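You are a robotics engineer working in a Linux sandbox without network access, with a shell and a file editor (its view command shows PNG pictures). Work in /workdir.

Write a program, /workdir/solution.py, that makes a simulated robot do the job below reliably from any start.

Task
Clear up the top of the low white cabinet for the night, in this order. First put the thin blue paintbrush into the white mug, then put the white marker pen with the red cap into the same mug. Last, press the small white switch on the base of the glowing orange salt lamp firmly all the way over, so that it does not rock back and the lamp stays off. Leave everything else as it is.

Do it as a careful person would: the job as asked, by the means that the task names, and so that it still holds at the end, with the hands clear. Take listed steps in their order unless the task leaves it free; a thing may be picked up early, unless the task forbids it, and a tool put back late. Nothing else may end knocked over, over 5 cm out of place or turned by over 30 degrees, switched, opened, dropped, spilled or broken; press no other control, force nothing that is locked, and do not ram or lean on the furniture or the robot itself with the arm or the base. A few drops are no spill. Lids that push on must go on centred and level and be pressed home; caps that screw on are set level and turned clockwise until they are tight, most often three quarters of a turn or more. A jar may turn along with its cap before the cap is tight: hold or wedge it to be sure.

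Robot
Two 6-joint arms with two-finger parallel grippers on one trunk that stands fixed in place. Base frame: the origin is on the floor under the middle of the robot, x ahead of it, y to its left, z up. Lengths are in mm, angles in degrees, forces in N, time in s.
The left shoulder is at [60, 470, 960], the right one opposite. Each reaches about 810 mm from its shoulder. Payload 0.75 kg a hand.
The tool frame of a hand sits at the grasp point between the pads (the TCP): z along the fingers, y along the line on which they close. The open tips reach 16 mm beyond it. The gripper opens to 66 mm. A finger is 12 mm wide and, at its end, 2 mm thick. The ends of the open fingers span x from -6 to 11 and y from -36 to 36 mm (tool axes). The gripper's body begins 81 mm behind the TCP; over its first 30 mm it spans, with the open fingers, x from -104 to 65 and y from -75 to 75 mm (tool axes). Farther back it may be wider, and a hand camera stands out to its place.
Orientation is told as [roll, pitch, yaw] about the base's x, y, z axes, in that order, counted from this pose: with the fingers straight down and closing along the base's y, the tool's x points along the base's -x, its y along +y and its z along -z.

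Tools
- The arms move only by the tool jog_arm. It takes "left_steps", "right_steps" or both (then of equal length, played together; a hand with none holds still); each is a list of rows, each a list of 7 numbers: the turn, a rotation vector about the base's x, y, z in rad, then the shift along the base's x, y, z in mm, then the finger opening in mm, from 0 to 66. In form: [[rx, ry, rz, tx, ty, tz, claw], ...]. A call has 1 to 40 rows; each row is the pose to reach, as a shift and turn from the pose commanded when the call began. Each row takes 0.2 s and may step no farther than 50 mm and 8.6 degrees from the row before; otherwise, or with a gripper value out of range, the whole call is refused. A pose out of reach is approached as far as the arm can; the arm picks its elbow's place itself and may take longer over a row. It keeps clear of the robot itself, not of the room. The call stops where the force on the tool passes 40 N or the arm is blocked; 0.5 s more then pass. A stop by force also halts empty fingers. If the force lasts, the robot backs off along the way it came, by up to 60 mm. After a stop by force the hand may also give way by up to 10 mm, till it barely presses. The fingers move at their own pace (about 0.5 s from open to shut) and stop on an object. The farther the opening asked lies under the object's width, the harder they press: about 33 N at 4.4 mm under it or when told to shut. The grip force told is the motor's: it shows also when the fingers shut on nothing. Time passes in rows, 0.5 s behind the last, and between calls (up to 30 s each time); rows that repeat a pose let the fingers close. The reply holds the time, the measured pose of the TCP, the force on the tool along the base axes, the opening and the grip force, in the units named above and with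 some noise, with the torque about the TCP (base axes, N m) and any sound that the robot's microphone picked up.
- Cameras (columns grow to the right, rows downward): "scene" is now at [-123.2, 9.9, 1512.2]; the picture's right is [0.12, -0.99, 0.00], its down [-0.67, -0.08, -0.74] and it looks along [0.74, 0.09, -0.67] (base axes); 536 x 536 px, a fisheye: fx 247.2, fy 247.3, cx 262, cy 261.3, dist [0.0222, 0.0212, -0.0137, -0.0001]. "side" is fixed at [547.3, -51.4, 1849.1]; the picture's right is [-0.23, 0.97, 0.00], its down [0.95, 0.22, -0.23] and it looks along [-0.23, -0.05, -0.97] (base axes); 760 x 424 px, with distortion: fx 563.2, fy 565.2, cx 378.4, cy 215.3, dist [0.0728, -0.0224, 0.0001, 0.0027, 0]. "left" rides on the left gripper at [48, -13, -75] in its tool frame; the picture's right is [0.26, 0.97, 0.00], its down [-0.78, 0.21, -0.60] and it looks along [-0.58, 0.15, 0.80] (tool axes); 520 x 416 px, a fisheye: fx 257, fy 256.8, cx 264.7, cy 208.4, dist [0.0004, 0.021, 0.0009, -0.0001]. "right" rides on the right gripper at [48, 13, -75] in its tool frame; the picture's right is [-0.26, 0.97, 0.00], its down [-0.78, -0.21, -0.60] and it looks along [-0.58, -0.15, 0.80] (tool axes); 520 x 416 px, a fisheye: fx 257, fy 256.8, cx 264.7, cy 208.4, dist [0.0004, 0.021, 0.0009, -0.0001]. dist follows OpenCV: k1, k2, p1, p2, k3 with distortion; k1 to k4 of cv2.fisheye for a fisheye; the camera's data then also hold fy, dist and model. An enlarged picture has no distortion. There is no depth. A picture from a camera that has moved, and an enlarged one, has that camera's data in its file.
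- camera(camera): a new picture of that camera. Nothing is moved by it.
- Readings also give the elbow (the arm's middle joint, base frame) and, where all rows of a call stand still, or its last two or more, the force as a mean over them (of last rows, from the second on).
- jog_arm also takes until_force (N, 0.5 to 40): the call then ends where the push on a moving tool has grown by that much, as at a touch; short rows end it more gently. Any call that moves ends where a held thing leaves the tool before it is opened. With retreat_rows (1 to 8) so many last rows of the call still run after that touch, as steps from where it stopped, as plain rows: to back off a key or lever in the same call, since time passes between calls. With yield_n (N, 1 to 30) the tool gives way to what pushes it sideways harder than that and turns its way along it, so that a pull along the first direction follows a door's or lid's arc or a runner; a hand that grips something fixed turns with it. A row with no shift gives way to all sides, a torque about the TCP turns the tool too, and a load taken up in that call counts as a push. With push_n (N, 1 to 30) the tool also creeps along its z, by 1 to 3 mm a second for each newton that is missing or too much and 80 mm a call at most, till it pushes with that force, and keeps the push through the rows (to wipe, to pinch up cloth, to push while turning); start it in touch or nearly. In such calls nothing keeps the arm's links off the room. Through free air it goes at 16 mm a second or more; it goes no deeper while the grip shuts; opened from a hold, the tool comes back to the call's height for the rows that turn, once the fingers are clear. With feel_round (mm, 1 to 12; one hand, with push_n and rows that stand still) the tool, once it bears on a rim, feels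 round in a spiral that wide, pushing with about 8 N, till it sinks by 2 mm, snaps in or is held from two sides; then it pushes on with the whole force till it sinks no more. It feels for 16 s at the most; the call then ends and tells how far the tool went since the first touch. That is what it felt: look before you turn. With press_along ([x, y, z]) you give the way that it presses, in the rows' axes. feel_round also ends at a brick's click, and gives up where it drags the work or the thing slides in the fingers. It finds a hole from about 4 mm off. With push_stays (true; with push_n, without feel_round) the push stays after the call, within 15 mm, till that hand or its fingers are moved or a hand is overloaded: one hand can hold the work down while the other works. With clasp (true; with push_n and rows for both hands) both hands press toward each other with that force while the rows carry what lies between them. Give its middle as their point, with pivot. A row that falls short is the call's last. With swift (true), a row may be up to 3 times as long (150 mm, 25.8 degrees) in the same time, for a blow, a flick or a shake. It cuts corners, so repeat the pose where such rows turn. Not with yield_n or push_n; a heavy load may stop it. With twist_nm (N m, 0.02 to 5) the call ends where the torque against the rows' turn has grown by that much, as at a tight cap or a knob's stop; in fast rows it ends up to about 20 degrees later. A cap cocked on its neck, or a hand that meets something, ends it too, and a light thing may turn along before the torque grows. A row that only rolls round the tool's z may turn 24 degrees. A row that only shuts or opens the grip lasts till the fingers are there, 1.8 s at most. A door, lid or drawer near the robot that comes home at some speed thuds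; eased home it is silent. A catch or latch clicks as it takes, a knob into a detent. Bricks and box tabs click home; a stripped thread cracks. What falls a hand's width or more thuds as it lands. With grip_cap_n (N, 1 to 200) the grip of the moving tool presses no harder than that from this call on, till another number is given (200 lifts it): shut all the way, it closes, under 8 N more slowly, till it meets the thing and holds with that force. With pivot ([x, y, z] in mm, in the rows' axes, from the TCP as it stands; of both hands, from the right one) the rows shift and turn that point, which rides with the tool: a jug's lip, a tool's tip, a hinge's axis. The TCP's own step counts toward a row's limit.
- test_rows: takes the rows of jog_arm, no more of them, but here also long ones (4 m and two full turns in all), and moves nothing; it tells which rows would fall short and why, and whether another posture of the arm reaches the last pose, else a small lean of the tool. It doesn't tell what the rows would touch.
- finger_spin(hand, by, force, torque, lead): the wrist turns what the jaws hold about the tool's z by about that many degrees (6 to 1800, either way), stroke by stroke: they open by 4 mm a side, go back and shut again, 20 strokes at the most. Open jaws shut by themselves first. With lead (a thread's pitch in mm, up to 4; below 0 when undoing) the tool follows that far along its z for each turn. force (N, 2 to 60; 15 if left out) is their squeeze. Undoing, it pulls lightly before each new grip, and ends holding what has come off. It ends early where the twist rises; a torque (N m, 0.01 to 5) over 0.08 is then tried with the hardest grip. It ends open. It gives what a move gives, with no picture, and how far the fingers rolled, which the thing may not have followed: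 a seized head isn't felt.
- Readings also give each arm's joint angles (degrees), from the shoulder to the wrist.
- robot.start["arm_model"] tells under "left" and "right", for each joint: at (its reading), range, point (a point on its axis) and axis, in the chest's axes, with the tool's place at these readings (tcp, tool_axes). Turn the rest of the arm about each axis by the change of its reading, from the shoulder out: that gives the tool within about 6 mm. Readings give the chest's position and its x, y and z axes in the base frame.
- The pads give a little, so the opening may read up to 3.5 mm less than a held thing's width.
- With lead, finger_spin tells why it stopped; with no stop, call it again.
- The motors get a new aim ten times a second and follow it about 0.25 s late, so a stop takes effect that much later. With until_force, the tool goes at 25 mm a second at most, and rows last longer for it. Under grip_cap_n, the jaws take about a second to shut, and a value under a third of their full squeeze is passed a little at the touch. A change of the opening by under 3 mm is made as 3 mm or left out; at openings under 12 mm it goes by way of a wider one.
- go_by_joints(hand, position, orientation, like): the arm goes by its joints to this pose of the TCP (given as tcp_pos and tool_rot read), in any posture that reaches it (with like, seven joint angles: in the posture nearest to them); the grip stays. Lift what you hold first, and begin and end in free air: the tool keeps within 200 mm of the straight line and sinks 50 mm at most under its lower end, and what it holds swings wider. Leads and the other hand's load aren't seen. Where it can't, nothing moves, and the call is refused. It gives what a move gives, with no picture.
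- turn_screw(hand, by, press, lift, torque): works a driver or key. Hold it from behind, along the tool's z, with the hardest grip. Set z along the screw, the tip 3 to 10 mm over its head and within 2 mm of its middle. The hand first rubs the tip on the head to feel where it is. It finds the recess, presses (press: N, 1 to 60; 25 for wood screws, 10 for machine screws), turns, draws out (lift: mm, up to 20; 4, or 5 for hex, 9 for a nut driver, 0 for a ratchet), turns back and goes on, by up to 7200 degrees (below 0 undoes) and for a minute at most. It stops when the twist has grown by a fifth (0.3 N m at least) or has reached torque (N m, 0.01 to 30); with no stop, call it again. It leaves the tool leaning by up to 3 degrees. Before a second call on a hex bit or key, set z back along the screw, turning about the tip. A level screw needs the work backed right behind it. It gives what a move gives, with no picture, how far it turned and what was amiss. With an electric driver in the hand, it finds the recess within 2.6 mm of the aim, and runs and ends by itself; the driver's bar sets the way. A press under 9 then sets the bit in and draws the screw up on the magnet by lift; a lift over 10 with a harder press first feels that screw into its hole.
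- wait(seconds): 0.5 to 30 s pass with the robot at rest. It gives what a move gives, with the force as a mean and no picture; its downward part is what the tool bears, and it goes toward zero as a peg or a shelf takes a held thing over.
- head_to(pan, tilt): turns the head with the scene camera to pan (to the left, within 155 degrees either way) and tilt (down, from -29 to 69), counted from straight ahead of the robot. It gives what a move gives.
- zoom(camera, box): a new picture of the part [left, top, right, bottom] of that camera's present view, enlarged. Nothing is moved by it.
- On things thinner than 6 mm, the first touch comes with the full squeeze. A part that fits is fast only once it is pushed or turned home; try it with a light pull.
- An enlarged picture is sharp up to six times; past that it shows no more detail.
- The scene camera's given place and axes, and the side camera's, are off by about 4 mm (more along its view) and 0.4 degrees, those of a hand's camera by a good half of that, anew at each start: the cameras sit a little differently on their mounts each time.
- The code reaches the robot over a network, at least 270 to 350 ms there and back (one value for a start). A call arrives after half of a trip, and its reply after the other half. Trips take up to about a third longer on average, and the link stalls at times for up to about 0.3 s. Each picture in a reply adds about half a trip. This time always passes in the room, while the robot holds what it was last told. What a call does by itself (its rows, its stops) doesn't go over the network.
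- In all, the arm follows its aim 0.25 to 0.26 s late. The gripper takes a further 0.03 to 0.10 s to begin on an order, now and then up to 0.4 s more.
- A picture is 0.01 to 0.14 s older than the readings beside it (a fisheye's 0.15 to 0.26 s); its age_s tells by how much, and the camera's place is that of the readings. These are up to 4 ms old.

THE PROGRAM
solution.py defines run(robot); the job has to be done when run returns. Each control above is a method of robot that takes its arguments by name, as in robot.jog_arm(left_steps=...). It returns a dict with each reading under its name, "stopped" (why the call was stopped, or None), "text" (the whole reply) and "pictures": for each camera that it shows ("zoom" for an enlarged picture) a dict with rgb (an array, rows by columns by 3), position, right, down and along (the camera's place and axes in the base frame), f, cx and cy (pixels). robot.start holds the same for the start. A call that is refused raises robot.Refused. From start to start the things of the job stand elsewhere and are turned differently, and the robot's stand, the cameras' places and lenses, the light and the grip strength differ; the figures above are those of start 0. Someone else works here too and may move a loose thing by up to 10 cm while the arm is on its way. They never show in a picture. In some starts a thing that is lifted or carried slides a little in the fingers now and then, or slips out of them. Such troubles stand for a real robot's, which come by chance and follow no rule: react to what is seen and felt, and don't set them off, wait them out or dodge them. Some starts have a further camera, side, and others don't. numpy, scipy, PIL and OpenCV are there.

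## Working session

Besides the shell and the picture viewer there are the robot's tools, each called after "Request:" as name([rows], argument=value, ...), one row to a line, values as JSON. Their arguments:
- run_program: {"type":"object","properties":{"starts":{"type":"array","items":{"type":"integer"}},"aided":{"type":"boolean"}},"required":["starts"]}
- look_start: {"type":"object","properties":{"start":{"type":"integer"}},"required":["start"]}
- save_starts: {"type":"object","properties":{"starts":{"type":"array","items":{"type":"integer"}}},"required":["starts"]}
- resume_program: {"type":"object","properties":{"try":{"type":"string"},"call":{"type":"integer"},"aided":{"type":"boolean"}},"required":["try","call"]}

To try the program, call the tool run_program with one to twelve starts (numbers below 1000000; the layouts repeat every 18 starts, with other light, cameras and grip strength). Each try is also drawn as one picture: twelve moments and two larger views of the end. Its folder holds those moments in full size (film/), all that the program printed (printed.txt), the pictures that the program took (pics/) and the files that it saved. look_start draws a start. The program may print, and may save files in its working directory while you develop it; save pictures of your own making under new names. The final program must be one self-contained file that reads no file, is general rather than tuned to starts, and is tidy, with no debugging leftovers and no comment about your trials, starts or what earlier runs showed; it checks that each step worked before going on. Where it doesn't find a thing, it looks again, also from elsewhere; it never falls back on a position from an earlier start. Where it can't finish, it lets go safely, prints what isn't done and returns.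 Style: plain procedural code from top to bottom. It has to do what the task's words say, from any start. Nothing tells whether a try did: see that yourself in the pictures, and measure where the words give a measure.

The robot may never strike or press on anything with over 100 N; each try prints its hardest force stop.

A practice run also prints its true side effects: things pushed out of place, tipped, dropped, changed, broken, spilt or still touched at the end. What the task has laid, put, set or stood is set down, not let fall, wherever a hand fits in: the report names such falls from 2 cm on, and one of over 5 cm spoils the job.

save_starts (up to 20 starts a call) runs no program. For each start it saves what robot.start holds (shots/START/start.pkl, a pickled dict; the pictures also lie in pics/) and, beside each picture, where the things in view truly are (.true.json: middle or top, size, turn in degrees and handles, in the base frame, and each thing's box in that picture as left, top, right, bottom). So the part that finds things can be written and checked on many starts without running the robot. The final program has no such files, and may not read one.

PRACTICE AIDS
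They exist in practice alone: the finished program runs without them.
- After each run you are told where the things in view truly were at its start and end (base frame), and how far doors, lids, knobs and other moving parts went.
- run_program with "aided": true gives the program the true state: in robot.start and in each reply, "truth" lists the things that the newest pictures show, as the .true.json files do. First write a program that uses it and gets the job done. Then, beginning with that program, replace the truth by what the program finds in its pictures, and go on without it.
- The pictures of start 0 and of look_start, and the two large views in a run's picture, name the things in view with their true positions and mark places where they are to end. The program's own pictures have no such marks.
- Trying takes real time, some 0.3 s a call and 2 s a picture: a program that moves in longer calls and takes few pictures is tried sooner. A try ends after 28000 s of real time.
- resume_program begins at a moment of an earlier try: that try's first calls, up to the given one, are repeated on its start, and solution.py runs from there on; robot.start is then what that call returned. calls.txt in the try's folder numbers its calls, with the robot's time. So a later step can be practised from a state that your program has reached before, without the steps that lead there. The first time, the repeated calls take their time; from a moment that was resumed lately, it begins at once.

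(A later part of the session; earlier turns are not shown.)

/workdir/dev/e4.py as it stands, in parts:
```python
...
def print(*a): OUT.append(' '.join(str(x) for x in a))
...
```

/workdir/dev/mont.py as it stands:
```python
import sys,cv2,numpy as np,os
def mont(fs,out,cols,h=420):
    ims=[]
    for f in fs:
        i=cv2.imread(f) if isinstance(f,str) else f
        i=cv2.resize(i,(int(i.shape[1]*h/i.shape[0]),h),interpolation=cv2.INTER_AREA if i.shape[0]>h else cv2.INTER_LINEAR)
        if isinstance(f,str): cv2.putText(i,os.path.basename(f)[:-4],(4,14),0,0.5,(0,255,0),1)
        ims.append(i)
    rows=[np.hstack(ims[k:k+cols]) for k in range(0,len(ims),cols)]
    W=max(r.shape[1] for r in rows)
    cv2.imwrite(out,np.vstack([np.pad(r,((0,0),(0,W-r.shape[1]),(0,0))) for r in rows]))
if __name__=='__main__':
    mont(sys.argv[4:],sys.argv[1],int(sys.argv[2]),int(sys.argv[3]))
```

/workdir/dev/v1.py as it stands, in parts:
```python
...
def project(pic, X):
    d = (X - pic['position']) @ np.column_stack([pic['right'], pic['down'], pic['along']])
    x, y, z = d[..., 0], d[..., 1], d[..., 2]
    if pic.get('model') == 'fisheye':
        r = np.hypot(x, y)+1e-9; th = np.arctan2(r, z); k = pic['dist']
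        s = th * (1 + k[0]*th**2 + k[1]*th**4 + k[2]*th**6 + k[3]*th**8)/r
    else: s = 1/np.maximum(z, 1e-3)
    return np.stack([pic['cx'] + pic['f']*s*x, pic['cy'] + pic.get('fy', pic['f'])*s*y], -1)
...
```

View /workdir/v/a.png

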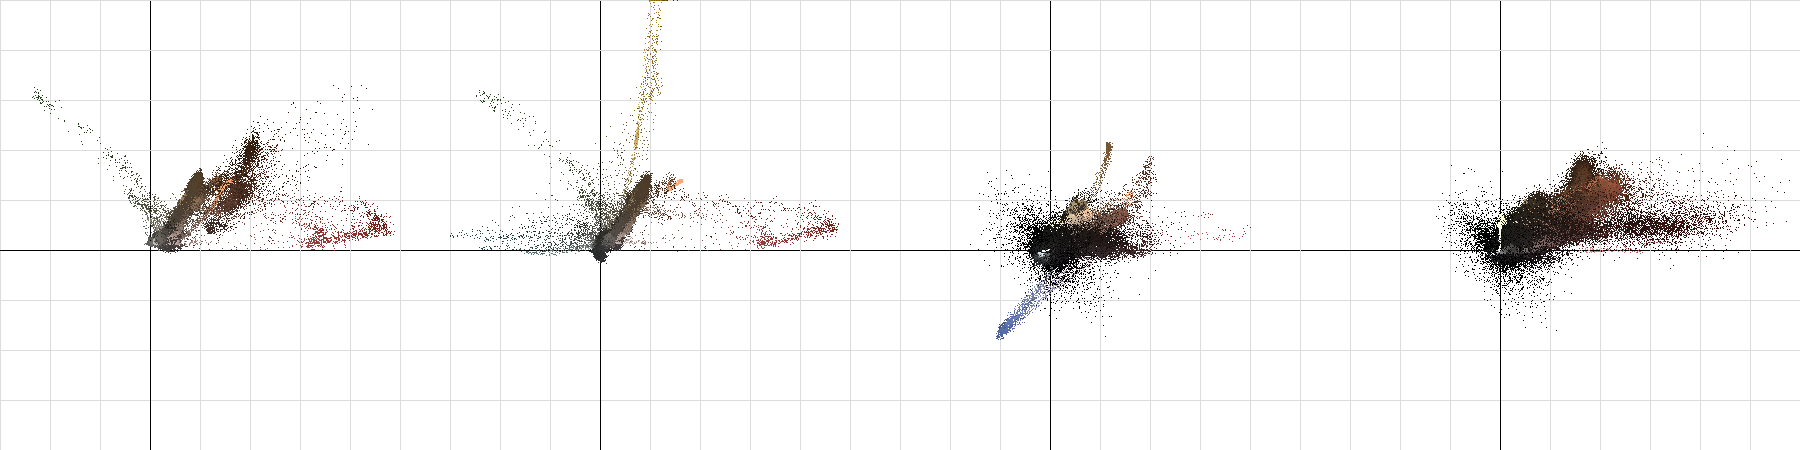

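```bash
mkdir -p /workdir/src; cd /workdir; cat > src/a_head.py <<'EOF'
"""Put the paintbrush and then the marker into the mug, and switch the salt lamp off.

The head camera surveys the cabinet top, and the hand cameras guide the fingers.  A pen that no
single arm can take to the mug is first laid down where the other arm reaches it.
Lengths are in mm, angles in degrees, and places in the base frame unless said otherwise.
"""
import cv2
import numpy as np
from scipy.spatial.transform import Rotation

# The things.  A rod runs from its tail (handle end, end plug) to its head (bristles, cap).
TOP_Z, TOP_HALF = 740.0, np.array([200.0, 455.0])
MUG_OUTER, MUG_INNER, MUG_FLOOR, MUG_RIM = 39.0, 35.0, 747.0, 835.0
LAMP_BASE, KNOB_OUT, KNOB_TRAVEL, TAB_Z = 70.0, 80.0, 10.0, 760.0
RODS = {
    "brush": {"length": 225.0, "radius": 4.7, "colour": "blue",
              "parts": [(4, 164, "blue"), (168, 195, "pale")],
              "shape": ([0, 60, 120, 165, 225], [1.5, 3.6, 4.7, 3.6, 3.0]),
              "grips": [-20, 0, 28, 42], "lower_ends": [-1], "leans": [10, 20]},
    "marker": {"length": 135.0, "radius": 9.0, "colour": "red",
               "parts": [(1, 8, "red"), (12, 82, "pale"), (90, 134, "red")],
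               "shape": ([0, 84, 90, 135], [8.0, 8.0, 9.0, 8.5]),
               "grips": [-44, 0, 44], "lower_ends": [-1, 1], "leans": [10]},
}

# The robot.
SIDE = {"left": -1, "right": 1}
UPPER_ARM, FOREARM, HAND, ELBOW_BEND = 306.0, 300.0, 199.7, 11.3
JOINT_LOW = np.array([-175.0, -104, 14, -175, 5, -175])
JOINT_HIGH = np.array([175.0, 70, 178, 175, 118, 175])
JOINT_LAG = np.array([0.2, 1.0, 0.4, 0.15, 0.25, 0.1])
PLATE_FRONT, PLATE_Z, PLATE_HALF_WIDTH = 222.0, (790.0, 836.0), 600.0
FINGERS_DOWN = np.diag([-1.0, 1, -1])
UP = np.array([0.0, 0, 1])

RNG = np.random.default_rng(0)


class Trouble(Exception):
    """A step did not work as planned."""


EOF
cat > src/b_geom.py <<'EOF'
# ---------------------------------------------------------------- geometry

def unit(v):
    return v / np.linalg.norm(v, axis=-1, keepdims=True)


def xyz(x, y, z):
    return np.stack(np.broadcast_arrays(x, y, z), -1).astype(float)


def heading(angle):
    return xyz(np.cos(np.radians(angle)), np.sin(np.radians(angle)), 0)


def grid(*axes):
    """All combinations of the values, one flat array for each axis."""
    return [a.ravel() for a in np.meshgrid(*axes, indexing="ij")]


def ramp(value, zero, one):
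    return np.clip((value - zero) / (one - zero), 0, 1)


def turn_z(angle):
    return np.stack([heading(angle), heading(angle + 90), np.broadcast_to(UP, np.shape(angle) + (3,))], -1)


def turn_y(angle):
    return turn_z(angle)[..., [1, 2, 0], :][..., [1, 2, 0]]


def turned(rotation, vector):
    return (rotation @ vector[..., None])[..., 0]


def frame(first, second):
    """Axes whose first lies along `first` and whose second lies as near to `second` as it can."""
    first, third = np.broadcast_arrays(unit(first), unit(np.cross(first, second)))
    return np.stack([first, np.cross(third, first), third], -1)


def placed(poses, points):
    """The points of a thing that stands at each of the poses (x, y, yaw)."""
    return points @ np.swapaxes(turn_z(poses[..., 2]), -1, -2) + (poses * [1, 1, 0])[..., None, :]


def segment_distance(points, start, end):
    along = end - start
    share = np.clip(((points - start) * along).sum(-1) / (along * along).sum(-1), 0, 1)
    return np.linalg.norm(points - start - share[..., None] * along, axis=-1)


def maximise(score, guesses, jitter, rounds=20):
    """Differential evolution from a cloud of guesses: the best one and its score."""
    scores = np.concatenate([score(guesses[k:k + 1000]) for k in range(0, len(guesses), 1000)])
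    for k in range(rounds):
        keep = np.argsort(-scores)[:25]
        guesses, scores = guesses[keep], scores[keep]
        parent, plus, minus = guesses[RNG.integers(len(keep), size=(3, 100))]
        young = parent + 0.6 * (plus - minus) + 0.9 ** k * np.multiply(jitter, RNG.normal(size=parent.shape))
        guesses, scores = np.vstack([guesses, young]), np.concatenate([scores, score(young)])
    return guesses[np.argmax(scores)], scores.max()


def cloud(middle, spread, count=1000):
    return middle + np.multiply(spread, RNG.normal(size=(count, len(middle))))


EOF
cat > src/c_vision.py <<'EOF'
# ---------------------------------------------------------------- pictures

def camera_axes(pic):
    return np.column_stack([pic["right"], pic["down"], pic["along"]])


def fisheye_radius(pic, angle):
    return angle * (1 + sum(k * angle ** (2 * n + 2) for n, k in enumerate(pic["dist"])))


def project(pic, points):
    x, y, z = np.moveaxis((points - pic["position"]) @ camera_axes(pic), -1, 0)
    if pic.get("model") == "fisheye":
        radius = np.hypot(x, y) + 1e-9
        scale = fisheye_radius(pic, np.minimum(np.arctan2(radius, z), 1.3)) / radius
    else:
        scale = 1 / np.maximum(z, 1e-3)
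    return np.stack([pic["cx"] + pic["f"] * scale * x, pic["cy"] + pic.get("fy", pic["f"]) * scale * y], -1)


def pixel_rays(pic, columns, rows):
    x, y = (columns - pic["cx"]) / pic["f"], (rows - pic["cy"]) / pic.get("fy", pic["f"])
    z = 1.0
    if pic.get("model") == "fisheye":
        radius, angles = np.hypot(x, y) + 1e-9, np.linspace(0, 1.3, 100)
        z = radius / np.tan(np.interp(radius, fisheye_radius(pic, angles), angles))
    return xyz(x, y, z) @ camera_axes(pic).T


def at_height(pic, rays, z):
    return pic["position"] + rays * ((z - pic["position"][2]) / np.minimum(rays[..., 2:], -1e-3))


def seen(pic, mask, points):
    """The mask's value where each point lies in the picture, and 0 outside it."""
    pixels = project(pic, points).astype(np.float32)
    flat = pixels.reshape(-1, pixels.shape[-2], 2)
    return cv2.remap(mask, flat, None, cv2.INTER_LINEAR).reshape(points.shape[:-1])


def with_masks(pic):
    """Add soft colour masks, with colour cast and brightness taken from the wooden top."""
    red, green, blue = cv2.split(cv2.GaussianBlur(pic["rgb"].astype(np.float32), (0, 0), 0.8) + 6)
    rg, gb, light = np.log(red / green), np.log(green / blue), np.log((red + green + blue) / 3)
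    wood = (abs(rg - 0.15) < 0.1) & (abs(gb - 0.22) < 0.12) & (light > 4.2)
    if wood.mean() > 0.03:
        rg -= np.clip(np.median(rg[wood]) - 0.15, -0.06, 0.06)
        gb -= np.clip(np.median(gb[wood]) - 0.22, -0.06, 0.06)
        light -= np.median(light[wood])
    else:
        light -= np.float32(np.percentile(light, 75))
    lit = ramp(light, -0.95, -0.6)
    masks = {"light": light,
             "blue": ramp(gb, -0.06, -0.2) * ramp(rg, 0.15, 0.05) * ramp(light, -1.7, -1.3),
             "red": ramp(rg - gb, 0.3, 0.5) * ramp(light, -1.5, -1.1),
             "pale": ramp(abs(rg) + abs(gb), 0.27, 0.15) * lit,
             "wood": ramp(rg + gb, 0.2, 0.3) * ramp(gb, 0.08, 0.14) * ramp(rg, 0.0, 0.06) * ramp(rg, 0.33, 0.27) * lit,
             "glow": ramp(rg + gb, 0.45, 0.55) * ramp(rg, 0.22, 0.3) * ramp(light, 0.1, 0.25)}
    masks["brown"] = ramp(rg, 0.2, 0.3) * ramp(light, -0.15, -0.35) * (1 - masks["red"])
    masks["dark"] = (1 - lit) * (1 - np.maximum(masks["blue"], masks["red"]))
    return {**pic, **masks}


def stitched(pics):
    """One picture made of enlarged ones that were taken from the same place."""
    first = pics[0]
    corners = np.vstack([project(first, first["position"] + pixel_rays(p, *grid([0, p["rgb"].shape[1]], [0, p["rgb"].shape[0]])))
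                         for p in pics])
    low, size = corners.min(0), np.ptp(corners, axis=0).astype(int)
    whole = {**first, "cx": first["cx"] - low[0], "cy": first["cy"] - low[1], "rgb": np.zeros((size[1], size[0], 3), np.uint8)}
    points = whole["position"] + pixel_rays(whole, *np.meshgrid(np.arange(size[0]), np.arange(size[1])))
    for pic in pics:
        inside = seen(pic, np.ones(pic["rgb"].shape[:2], np.float32), points) > 0.999
        whole["rgb"][inside] = cv2.remap(pic["rgb"], project(pic, points).astype(np.float32), None, cv2.INTER_LINEAR)[inside]
    return whole


# ---------------------------------------------------------------- finding things

def find_glow(pic):
    """Roughly where the lit lamp stands, or None."""
    count, _, stats, middles = cv2.connectedComponentsWithStats((pic["glow"] > 0.5).astype(np.uint8))
    if count < 2 or stats[1:, 4].max() < (pic["f"] / 16) ** 2:
        return None
    return at_height(pic, pixel_rays(pic, *middles[1 + np.argmax(stats[1:, 4])]), TOP_Z + 105)


def find_top(pic, guesses):
    """The cabinet top's pose (x, y, yaw), with its x axis toward the wall."""
    def outline(margin):
        x, y = TOP_HALF + margin
        steps = np.linspace(-1, 1, 25)
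        return np.vstack([xyz(x, y * steps, TOP_Z), xyz(-x, y * steps, TOP_Z - 20),
                          xyz(x * steps, y, TOP_Z), xyz(x * steps, -y, TOP_Z)])
    inner = np.vstack([outline(-margin) for margin in (4, 12, 40, 100)])
    outer = np.vstack([outline(margin) for margin in (4, 12, 30)])

    def score(poses):
        return seen(pic, pic["wood"], placed(poses, inner)).mean(-1) - 0.7 * seen(pic, pic["wood"], placed(poses, outer)).mean(-1)
    top, fit = maximise(score, guesses, [8, 8, 1.5])
    if heading(top[2])[:2] @ top[:2] < 0:
        top[2] += 180
    return top if fit > 0.35 else None


def edge_room(top, points):
    """How far inside the cabinet top's outline each point lies."""
    return (TOP_HALF - abs((points - top * [1, 1, 0]) @ turn_z(top[2]))[..., :2]).min(-1)


def top_cells(top, step):
    x, y = grid(*[np.arange(25 - half, half - 24, step) for half in TOP_HALF])
    return placed(top, xyz(x, y, TOP_Z))


def switch_score(pic, poses, side, rise=0.0):
    """Fit of the lamp's base, the tab on it and the knob.  A pose is the tab's place and outward yaw."""
    def mean(mask, points):
        return seen(pic, mask, placed(poses, points) + np.multiply.outer(rise, UP)[..., None, :]).mean(-1)
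    slide, centre = side * KNOB_TRAVEL / 2, np.array([-KNOB_OUT, 0, 0])
    x, y = grid([-6.5, -3, 0, 3, 6.5], [-4.5, -2, 2, 4.5])
    knob = np.vstack([xyz(x, slide + y, TAB_Z + 8), xyz(8, slide + y[:4], TAB_Z + 1.5)])
    beside = np.vstack([xyz(x, slide + 8 * np.sign(y), TAB_Z + 8), xyz(-10.5, slide + y, TAB_Z + 8), xyz(10.5, slide + y, TAB_Z)])
    tab = xyz(13, *grid([-12, -6, 0, 6, 12], [TOP_Z + 4, TOP_Z + 11, TOP_Z + 17]))
    around = np.vstack([xyz(17, np.linspace(-15, 15, 7), TOP_Z), xyz(*grid([6, 12], [-19, 19]), TOP_Z)])
    arc = heading(np.array([-65, -55, -45, -35, -25, 25, 35, 45, 55, 65]))
    return (0.5 * (mean(pic["pale"], knob) - mean(pic["pale"], beside))
            + 0.25 * (mean(pic["brown"], tab) - mean(pic["brown"], around))
            + 0.25 * (mean(pic["brown"], centre + arc * LAMP_BASE + (TOP_Z + 5) * UP)
                      - mean(pic["brown"], centre + arc * (LAMP_BASE + 5) + TOP_Z * UP)))


def find_switch(pic, lamp):
    """The tab's pose and the side of it on which the knob sits, or None."""
    guesses = cloud(lamp * [1, 1, 0], [15, 15, 0], 6000)
    guesses[:, 2] = np.degrees(np.arctan2(-lamp[1], -lamp[0])) + RNG.uniform(-70, 70, len(guesses))
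    guesses += KNOB_OUT * heading(guesses[:, 2])
    fits = {side: maximise(lambda poses: switch_score(pic, poses, side), guesses, [2, 2, 3], 30) for side in (-1, 1)}
    side = max(fits, key=lambda s: fits[s][1])
    return (fits[side][0], side) if fits[side][1] > 0.5 else None


def find_mug(pic, places):
    """The middle of the mug's rim, or None: a bright ring over a pale body."""
    ring = heading(np.arange(0, 360, 10))
    body = np.vstack([ring[::3] * 30 + z * UP for z in (TOP_Z + 8, TOP_Z + 50, MUG_RIM)])

    def score(spots):
        spots = xyz(*spots.T, 0)[:, None]
        inner, rim, outer = (seen(pic, pic["light"], spots + ring * r + MUG_RIM * UP) for r in (32, 37, 42))
        ridge = np.clip(np.minimum(rim - inner, rim - outer) + 0.03, -0.1, 0.12).mean(-1) / 0.12
        return 0.7 * ridge + 0.3 * seen(pic, pic["pale"] + pic["dark"] / 2, spots + body).mean(-1)
    places = places * [1, 1, 0]
    pale = np.concatenate([seen(pic, pic["pale"], part[:, None] + body).mean(-1) for part in np.array_split(places, 10)])
    if not (pale > 0.4).any():
        return None
    spot, fit = maximise(score, places[pale > 0.4, :2], [1.5, 1.5], 8)
    REPORT("mug fit", round(fit, 2))
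    return xyz(*spot, MUG_RIM) if fit > 0.55 else None


def find_handle(pic, mug):
    """Directions from the mug in which the handle may stand, as far as the picture can tell."""
    ways = heading(np.arange(0, 360, 12))
    out, z = np.array([[50, 58, 66, 71, 68, 60, 50], [823, 822, 814, 797, 778, 767, 762]])
    pale = seen(pic, 1 - pic["wood"], mug * [1, 1, 0] + ways[:, None] * out[:, None] + z[:, None] * UP).mean(-1)
    return ways[pale > 0.8]


def find_tall_things(pic, top, known):
    """Spots where something tall hides the wood, other than at the known places."""
    cells = top_cells(top, 10)
    column = np.vstack([heading(np.arange(0, 360, 60)) * 18 + z * UP for z in range(10, 190, 30)])
    hidden = 1 - pic["wood"] - pic["dark"]
    cells = cells[seen(pic, hidden, cells[:, None] + column).mean(-1) > 0.8]
    cells = cells[seen(pic, hidden, cells[:, None] + column[:6]).mean(-1) > 0.8]
    for place, radius in known:
        cells = cells[np.linalg.norm((cells - place)[:, :2], axis=1) > radius]
    spots = []
    while len(cells):
        spots.append(cells[np.argmin(np.linalg.norm(cells - pic["position"], axis=1))])
        cells = cells[np.linalg.norm(cells - spots[-1], axis=1) > 35]
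    return spots


def rod_score(pic, kind, rods, hidden=None):
    """Fit of each rod (middle and axis, six numbers) to the picture: 1 at best, 0 where it is out of sight."""
    rod, middle, axis = RODS[kind], rods[:, None, :3], unit(rods[:, None, 3:])
    across = unit(np.cross(axis, middle - pic["position"]))
    colour, total, weight = pic[rod["colour"]], 0.0, 0.0

    def values(mask, stations, widths):
        station, width = grid(stations, widths)
        offset = width * np.interp(station, *rod["shape"]) + np.sign(width) * (abs(width) > 1)
        points = middle + (station - rod["length"] / 2)[:, None] * axis + offset[:, None] * across
        return seen(pic, mask, points) * (1 if hidden is None else 1 - hidden(points))
    for start, end, name in rod["parts"]:
        stations = np.linspace(start, end, int(end - start) // 8 + 2)
        match = values(pic[name + " match"], stations, [-0.6, 0, 0.6]).mean(-1)
        if name == "pale":
            total, weight = total + 6 * (match - values(colour, stations, [0]).mean(-1)), weight + 6
        else:
            share = len(stations) + 3
            total, weight = total + share * (match - values(colour, stations, [-1.3, 1.3]).mean(-1)), weight + share
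            total = total - 3 * values(colour, [start - 5, end + 5], [0]).mean(-1)
    return total / weight


def find_lying(pic, kind, top, slack=0.0):
    """The rod as it lies on the top, and the fit.  Slack allows for a camera whose pose is only roughly known."""
    rod = RODS[kind]
    level = TOP_Z + rod["radius"]
    rows, columns = np.nonzero(pic[rod["colour"]] > 0.6)
    points = at_height(pic, pixel_rays(pic, columns, rows), level)
    points = points[edge_room(top, points) > -40]
    if len(points) < 20:
        return None, 0.0
    first, second = points[RNG.integers(len(points), size=(2, 4000))]
    axes = unit(second - first + cloud(np.zeros(3), [0.1, 0.1, 0], len(first)))
    guesses = np.hstack([first + axes * RNG.uniform(-0.5, 0.5, (len(first), 1)) * rod["length"], axes])

    def score(rods):
        return rod_score(pic, kind, rods) - 0.02 * (((rods[:, 2] - level) / 4) ** 2 + (unit(rods[:, 3:])[:, 2] / 0.06) ** 2)
    best, fit = maximise(score, guesses, [2, 2, 2 * slack, 0.02, 0.02, 0.02 * slack], 30)
    return np.append(best[:3], unit(best[3:])), fit


def find_standing(pic, kind, mug):
    """The rod as it leans in the mug, and the fit."""
    rod = RODS[kind]
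    room = MUG_INNER - rod["radius"]

    def behind_wall(points):
        crossing = at_height(pic, points - pic["position"], MUG_RIM)
        return (points[..., 2] < MUG_RIM) & (np.linalg.norm(crossing - mug, axis=-1) > MUG_INNER)

    def rods_from(spots, end):
        spots = spots.reshape(-1, 2, 2)
        spots = spots * np.minimum(1, (room + 4) / np.linalg.norm(spots, axis=-1, keepdims=True))
        foot = xyz(*(mug[:2] + spots[:, 0]).T, MUG_FLOOR)
        rising = unit(xyz(*(mug[:2] + spots[:, 1]).T, MUG_RIM) - foot)
        return np.hstack([foot + rising * rod["length"] / 2, -end * rising])
    fits = []
    for end in (-1, 1):
        spots, fit = maximise(lambda s: rod_score(pic, kind, rods_from(s, end), behind_wall), cloud(np.zeros(4), room, 2000), 2)
        fits.append((rods_from(spots, end)[0], fit))
    return max(fits, key=lambda pair: pair[1])


def find_near(pic, kind, expected, station, doubt):
    """The rod near its expected pose, and the fit.

    Doubt tells how far its point at `station` may be off (along x, y, z and the rod) and how far its axis may be.
    """
    pivot = expected[:3] + station * expected[3:]

    def rods_from(errors):
        errors = errors * [*doubt[:4], *[np.radians(doubt[4])] * 3]
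        axes = unit(expected[3:] + errors[:, 4:])
        return np.hstack([pivot + errors[:, :3] + (errors[:, 3:4] - station) * axes, axes])
    errors, _ = maximise(lambda e: rod_score(pic, kind, rods_from(e)) - 0.01 * (e ** 2).sum(-1), cloud(np.zeros(7), 1.3, 4000), 0.2, 40)
    rods = rods_from(errors[None])
    return rods[0], rod_score(pic, kind, rods)[0]


EOF
python3 - <<'EOF'
s=open('/workdir/src/c_vision.py').read()
s=s.replace('''    return {**pic, **masks}
''','''    for name in ("blue", "red", "pale"):
        masks[name + " match"] = 2 * masks[name] + masks["dark"] - 1
    return {**pic, **masks}
''')
open('/workdir/src/c_vision.py','w').write(s)
EOF
cat > dev/lib.py <<'EOF'
import sys,pickle,time,json,glob,os; sys.path.insert(0,'/workdir/dev')
from mont import mont
LOG=[]
def REPORT(*a): LOG.append(a)
for f in sorted(glob.glob('/workdir/src/[a-x]_*.py')): exec(compile(open(f).read(),f,'exec'))
np.set_printoptions(precision=1,suppress=True,linewidth=200)
def truth(T):
    o={}
    for k,n in (('brush','art brush'),('marker','marker pen')):
        o[k]=np.append(T[n]['centre'],heading(T[n]['yaw']))
    m=T['mug']; o['mug']=(np.array(m['centre'])-19*heading(m['yaw']))*[1,1,0]+835*UP; o['myaw']=m['yaw']
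    sw=T['lamp switch']; ax=unit(np.array(sw['axis'])); yaw=np.degrees(np.arctan2(ax[1],ax[0]))-90
    t=np.array(sw['centre'])-5*ax; o['tab']=np.array([t[0],t[1],yaw+180])
    c=t+66*heading(yaw)-20*ax; o['top']=np.array([c[0],c[1],yaw])
    return o
def draw(pic,pts,col=(0,255,0),im=None):
    if im is None: im=np.ascontiguousarray(pic['rgb'][...,::-1])
    for u,v in project(pic,np.asarray(pts,float).reshape(-1,3)):
        if abs(u)<5000 and abs(v)<5000: cv2.circle(im,(int(round(u*4)),int(round(v*4))),6,col,-1,shift=2)
    return im
def rodpts(kind,r): return r[:3]+np.linspace(-.5,.5,6)[:,None]*RODS[kind]['length']*r[3:]
EOF
cat > dev/t1.py <<'EOF'
exec(open('/workdir/dev/lib.py').read())
ims=[]
for s in range(18):
    T,pics=pickle.load(open(f'data/survey{s}.pkl','rb')); tr=truth(T); t0=time.time(); LOG.clear()
    raw=with_masks(pics[0]); lamp=find_glow(raw)
    g=cloud(lamp*[1,1,0],[80,150,0],4000); g[:,2]=RNG.uniform(-90,90,len(g)); top0=find_top(raw,g)
    pic=with_masks(stitched(pics[1:4])); top=find_top(pic,cloud(top0,[8,8,1],200))
    tab,side=find_switch(pic,find_glow(pic))
    mug=find_mug(pic,top_cells(top,3)); hs=find_handle(pic,mug)
    lc=tab*[1,1,0]-80*heading(tab[2])
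    tall=find_tall_things(pic,top,[(mug,75),(lc,100)])
    b,fb=find_lying(pic,'brush',top); m,fm=find_lying(pic,'marker',top)
    sh=(tab-tr['tab'])*[1,1,0]
    def ang(a,b): return round(np.degrees(np.arccos(np.clip(a@b,-1,1))),1)
    print(s,'sh',sh[:2],'top',top0-top,top-tr['top']-sh,'tabyaw',round((tab[2]-tr['tab'][2]+180)%360-180,1),side,round(switch_score(pic,tab[None],side)[0],2),'mug',(mug-tr['mug']-sh)[:2],LOG[0][1],'b',(b-tr['brush'])[:2]-sh[:2],ang(b[3:],tr['brush'][3:]),round(fb,2),'m',(m-tr['marker'])[:2]-sh[:2],ang(m[3:],tr['marker'][3:]),round(fm,2),'st',[round(find_standing(pic,k,mug)[1],2) for k in RODS],len(tall),round(time.time()-t0))
    im=draw(pic,rodpts('brush',b)); draw(pic,rodpts('marker',m),im=im); draw(pic,mug+37*heading(np.arange(0,360,30)),im=im); draw(pic,mug+70*hs-38*UP,(255,0,255),im)
    draw(pic,placed(top,xyz(*grid([-200,0,200],[-455,0,455]),740)),(255,255,0),im)
    for t in tall: draw(pic,t+35*heading(np.arange(0,360,30)),(0,0,255),im)
    ims.append(im)
mont([ims[i] for i in (0,1,2,5,8,9,13,15,16)],'v/a.png',3,330)
EOF
python3 dev/t1.py | sed 's/np.float[0-9]*//g'
```

```text
0 sh [-7.5  3.7] top [ 5.4 -3.2  0.2] [-3.   1.3 -0.4] tabyaw -0.3 -1 0.88 mug [-3.4  5.6] 0.99 b [-2.4 -1.3] 0.8 0.81 m [ 0.9 -1. ] 0.0 0.68 st [(-0.06), (0.05)] 19 1
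1 sh [-1.1  4.2] top [6.6 2.3 0. ] [-4.1  0.3 -0.3] tabyaw -0.1 -1 0.88 mug [-3.4  2.4] 1.0 b [1.2 2.9] 0.6 0.83 m [-3.  -2.3] 0.5 0.82 st [(-0.09), (0.09)] 22 1
2 sh [15.9  0.1] top [ 3.3 -5.5  0.2] [-0.9 10.3 -0.2] tabyaw -0.2 -1 0.91 mug [-0.4  0. ] 1.0 b [0.7 2.5] 2.1 0.87 m [ 0.4 -1.3] 0.7 0.72 st [(-0.09), (0.07)] 22 1
3 sh [-3.6 -5.5] top [4.8 2.  0.3] [-3.2 -2.7  0. ] tabyaw 0.1 -1 0.92 mug [-0.7  1.2] 1.0 b [-1.4 -2. ] 1.1 0.93 m [0.1 2.1] 0.4 0.89 st [(-0.11), (0.05)] 19 1
4 sh [-5.3  0.1] top [5.6 2.  0.3] [-2.1 -1.8  0.5] tabyaw 0.7 -1 0.89 mug [5.9 0.8] 0.98 b [-1.  -1.4] 0.8 0.88 m [ 6.1 -1.5] 1.0 0.67 st [(-0.1), (0.05)] 18 1
5 sh [ 1.8 -0.7] top [ 6.8 -1.7  0.1] [-2.6  4.9  0.3] tabyaw 0.3 -1 0.91 mug [ 1.3 -0.6] 1.0 b [-1.3  3.3] 1.1 0.83 m [ 1.5 -3.1] 1.4 0.76 st [(-0.09), (0.05)] 20 1
6 sh [4.5 0.4] top [ 5.   1.5 -0. ] [-5.1  0.7  0.2] tabyaw 0.8 -1 0.9 mug [-3.7  0.5] 1.0 b [-3.4  0.4] 1.0 0.94 m [-0.7  0. ] 1.7 0.76 st [(-0.09), (0.11)] 19 1
7 sh [5.6 5.7] top [ 5.   1.5 -0.1] [-2.6  1.4 -0.4] tabyaw -0.2 -1 0.89 mug [-4.8  1.5] 1.0 b [4.1 2.7] 0.1 0.86 m [0.2 0. ] 1.0 0.84 st [(-0.05), (0.05)] 22 1
8 sh [-6.6 -3.3] top [ 7.4  2.6 -0. ] [-2.8 -2.6  0.2] tabyaw -0.1 -1 0.89 mug [-3.2  0.8] 0.99 b [-1.7 -1.4] 1.0 0.92 m [-1.1  0.3] 0.5 0.78 st [(-0.09), (0.05)] 19 1
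9 sh [-3.7  0.7] top [5.4 2.3 0. ] [-3.2  0.1  0.6] tabyaw 1.4 -1 0.89 mug [-2.4  3.1] 1.0 b [-0.2 -1.7] 0.6 0.49 m [0.4 0.8] 0.9 0.82 st [(-0.09), (0.05)] 19 1
10 sh [ 1.1 -2.3] top [ 3.3 -1.9  0.3] [-2.4 -0.6 -0.4] tabyaw 0.4 -1 0.87 mug [-4.4  4.9] 0.99 b [ 0.3 -6.3] 1.4 0.84 m [-4.3 -0.4] 0.4 0.78 st [(-0.12), (0.05)] 19 1
11 sh [3.5 4.5] top [6.9 1.9 0. ] [-3.8  1.8 -0.1] tabyaw -0.1 -1 0.89 mug [-3.   1.8] 1.0 b [ 1.4 -0.9] 1.4 0.82 m [-1.8  1.8] 0.5 0.77 st [(-0.09), (0.05)] 21 1
12 sh [3.6 5.1] top [2.7 8.2 0.5] [-1.4 -5.  -0.4] tabyaw 0.1 -1 0.9 mug [-0.3 -1.2] 1.0 b [ 2.  -1.1] 0.3 0.73 m [1.8 0. ] 1.0 0.81 st [(-0.09), (0.05)] 17 1
13 sh [-1.2 -2.3] top [ 7.4  2.3 -0.1] [-3.1 -1.4  0.7] tabyaw 2.2 -1 0.87 mug [5.9 1. ] 0.99 b [-0.2  1.7] 1.9 0.83 m [-0.8  1.4] 0.3 0.79 st [(-0.09), (0.06)] 23 1
14 sh [107.8   4.1] top [ 3.4  3.  -0.3] [-106.3    0.4    0.6] tabyaw 0.6 -1 0.86 mug [-101.6    1.6] 0.99 b [1.2 1.7] 0.4 0.91 m [ 2.8 -1.4] 0.1 0.56 st [(-0.09), (0.12)] 10 1
15 sh [14.7  2.8] top [ 3.7 -0.5  0.2] [-0.4  5.3 -0.1] tabyaw 0.3 -1 0.91 mug [-2.8 -1.7] 1.0 b [-1.   2.7] 1.6 0.89 m [-4.1 -1.4] 1.4 0.76 st [(-0.09), (0.13)] 24 1
16 sh [ 3.6 -3.4] top [6.  9.4 0.2] [-3.3 -5.6 -0.2] tabyaw 0.6 -1 0.94 mug [-1.1  0.5] 1.0 b [-0.4  2.5] 1.7 0.84 m [ 4.4 -0.8] 1.2 0.68 st [(-0.09), (0.05)] 22 1
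17 sh [ 0.2 -2.4] top [ 6.2  1.5 -0. ] [-5.3 -2.2 -0. ] tabyaw 0.0 -1 0.89 mug [-2.4  5.6] 1.0 b [-2.8 -1.2] 1.5 0.77 m [-0.   1.8] 0.1 0.8 st [(-0.09), (0.05)] 21 1
```

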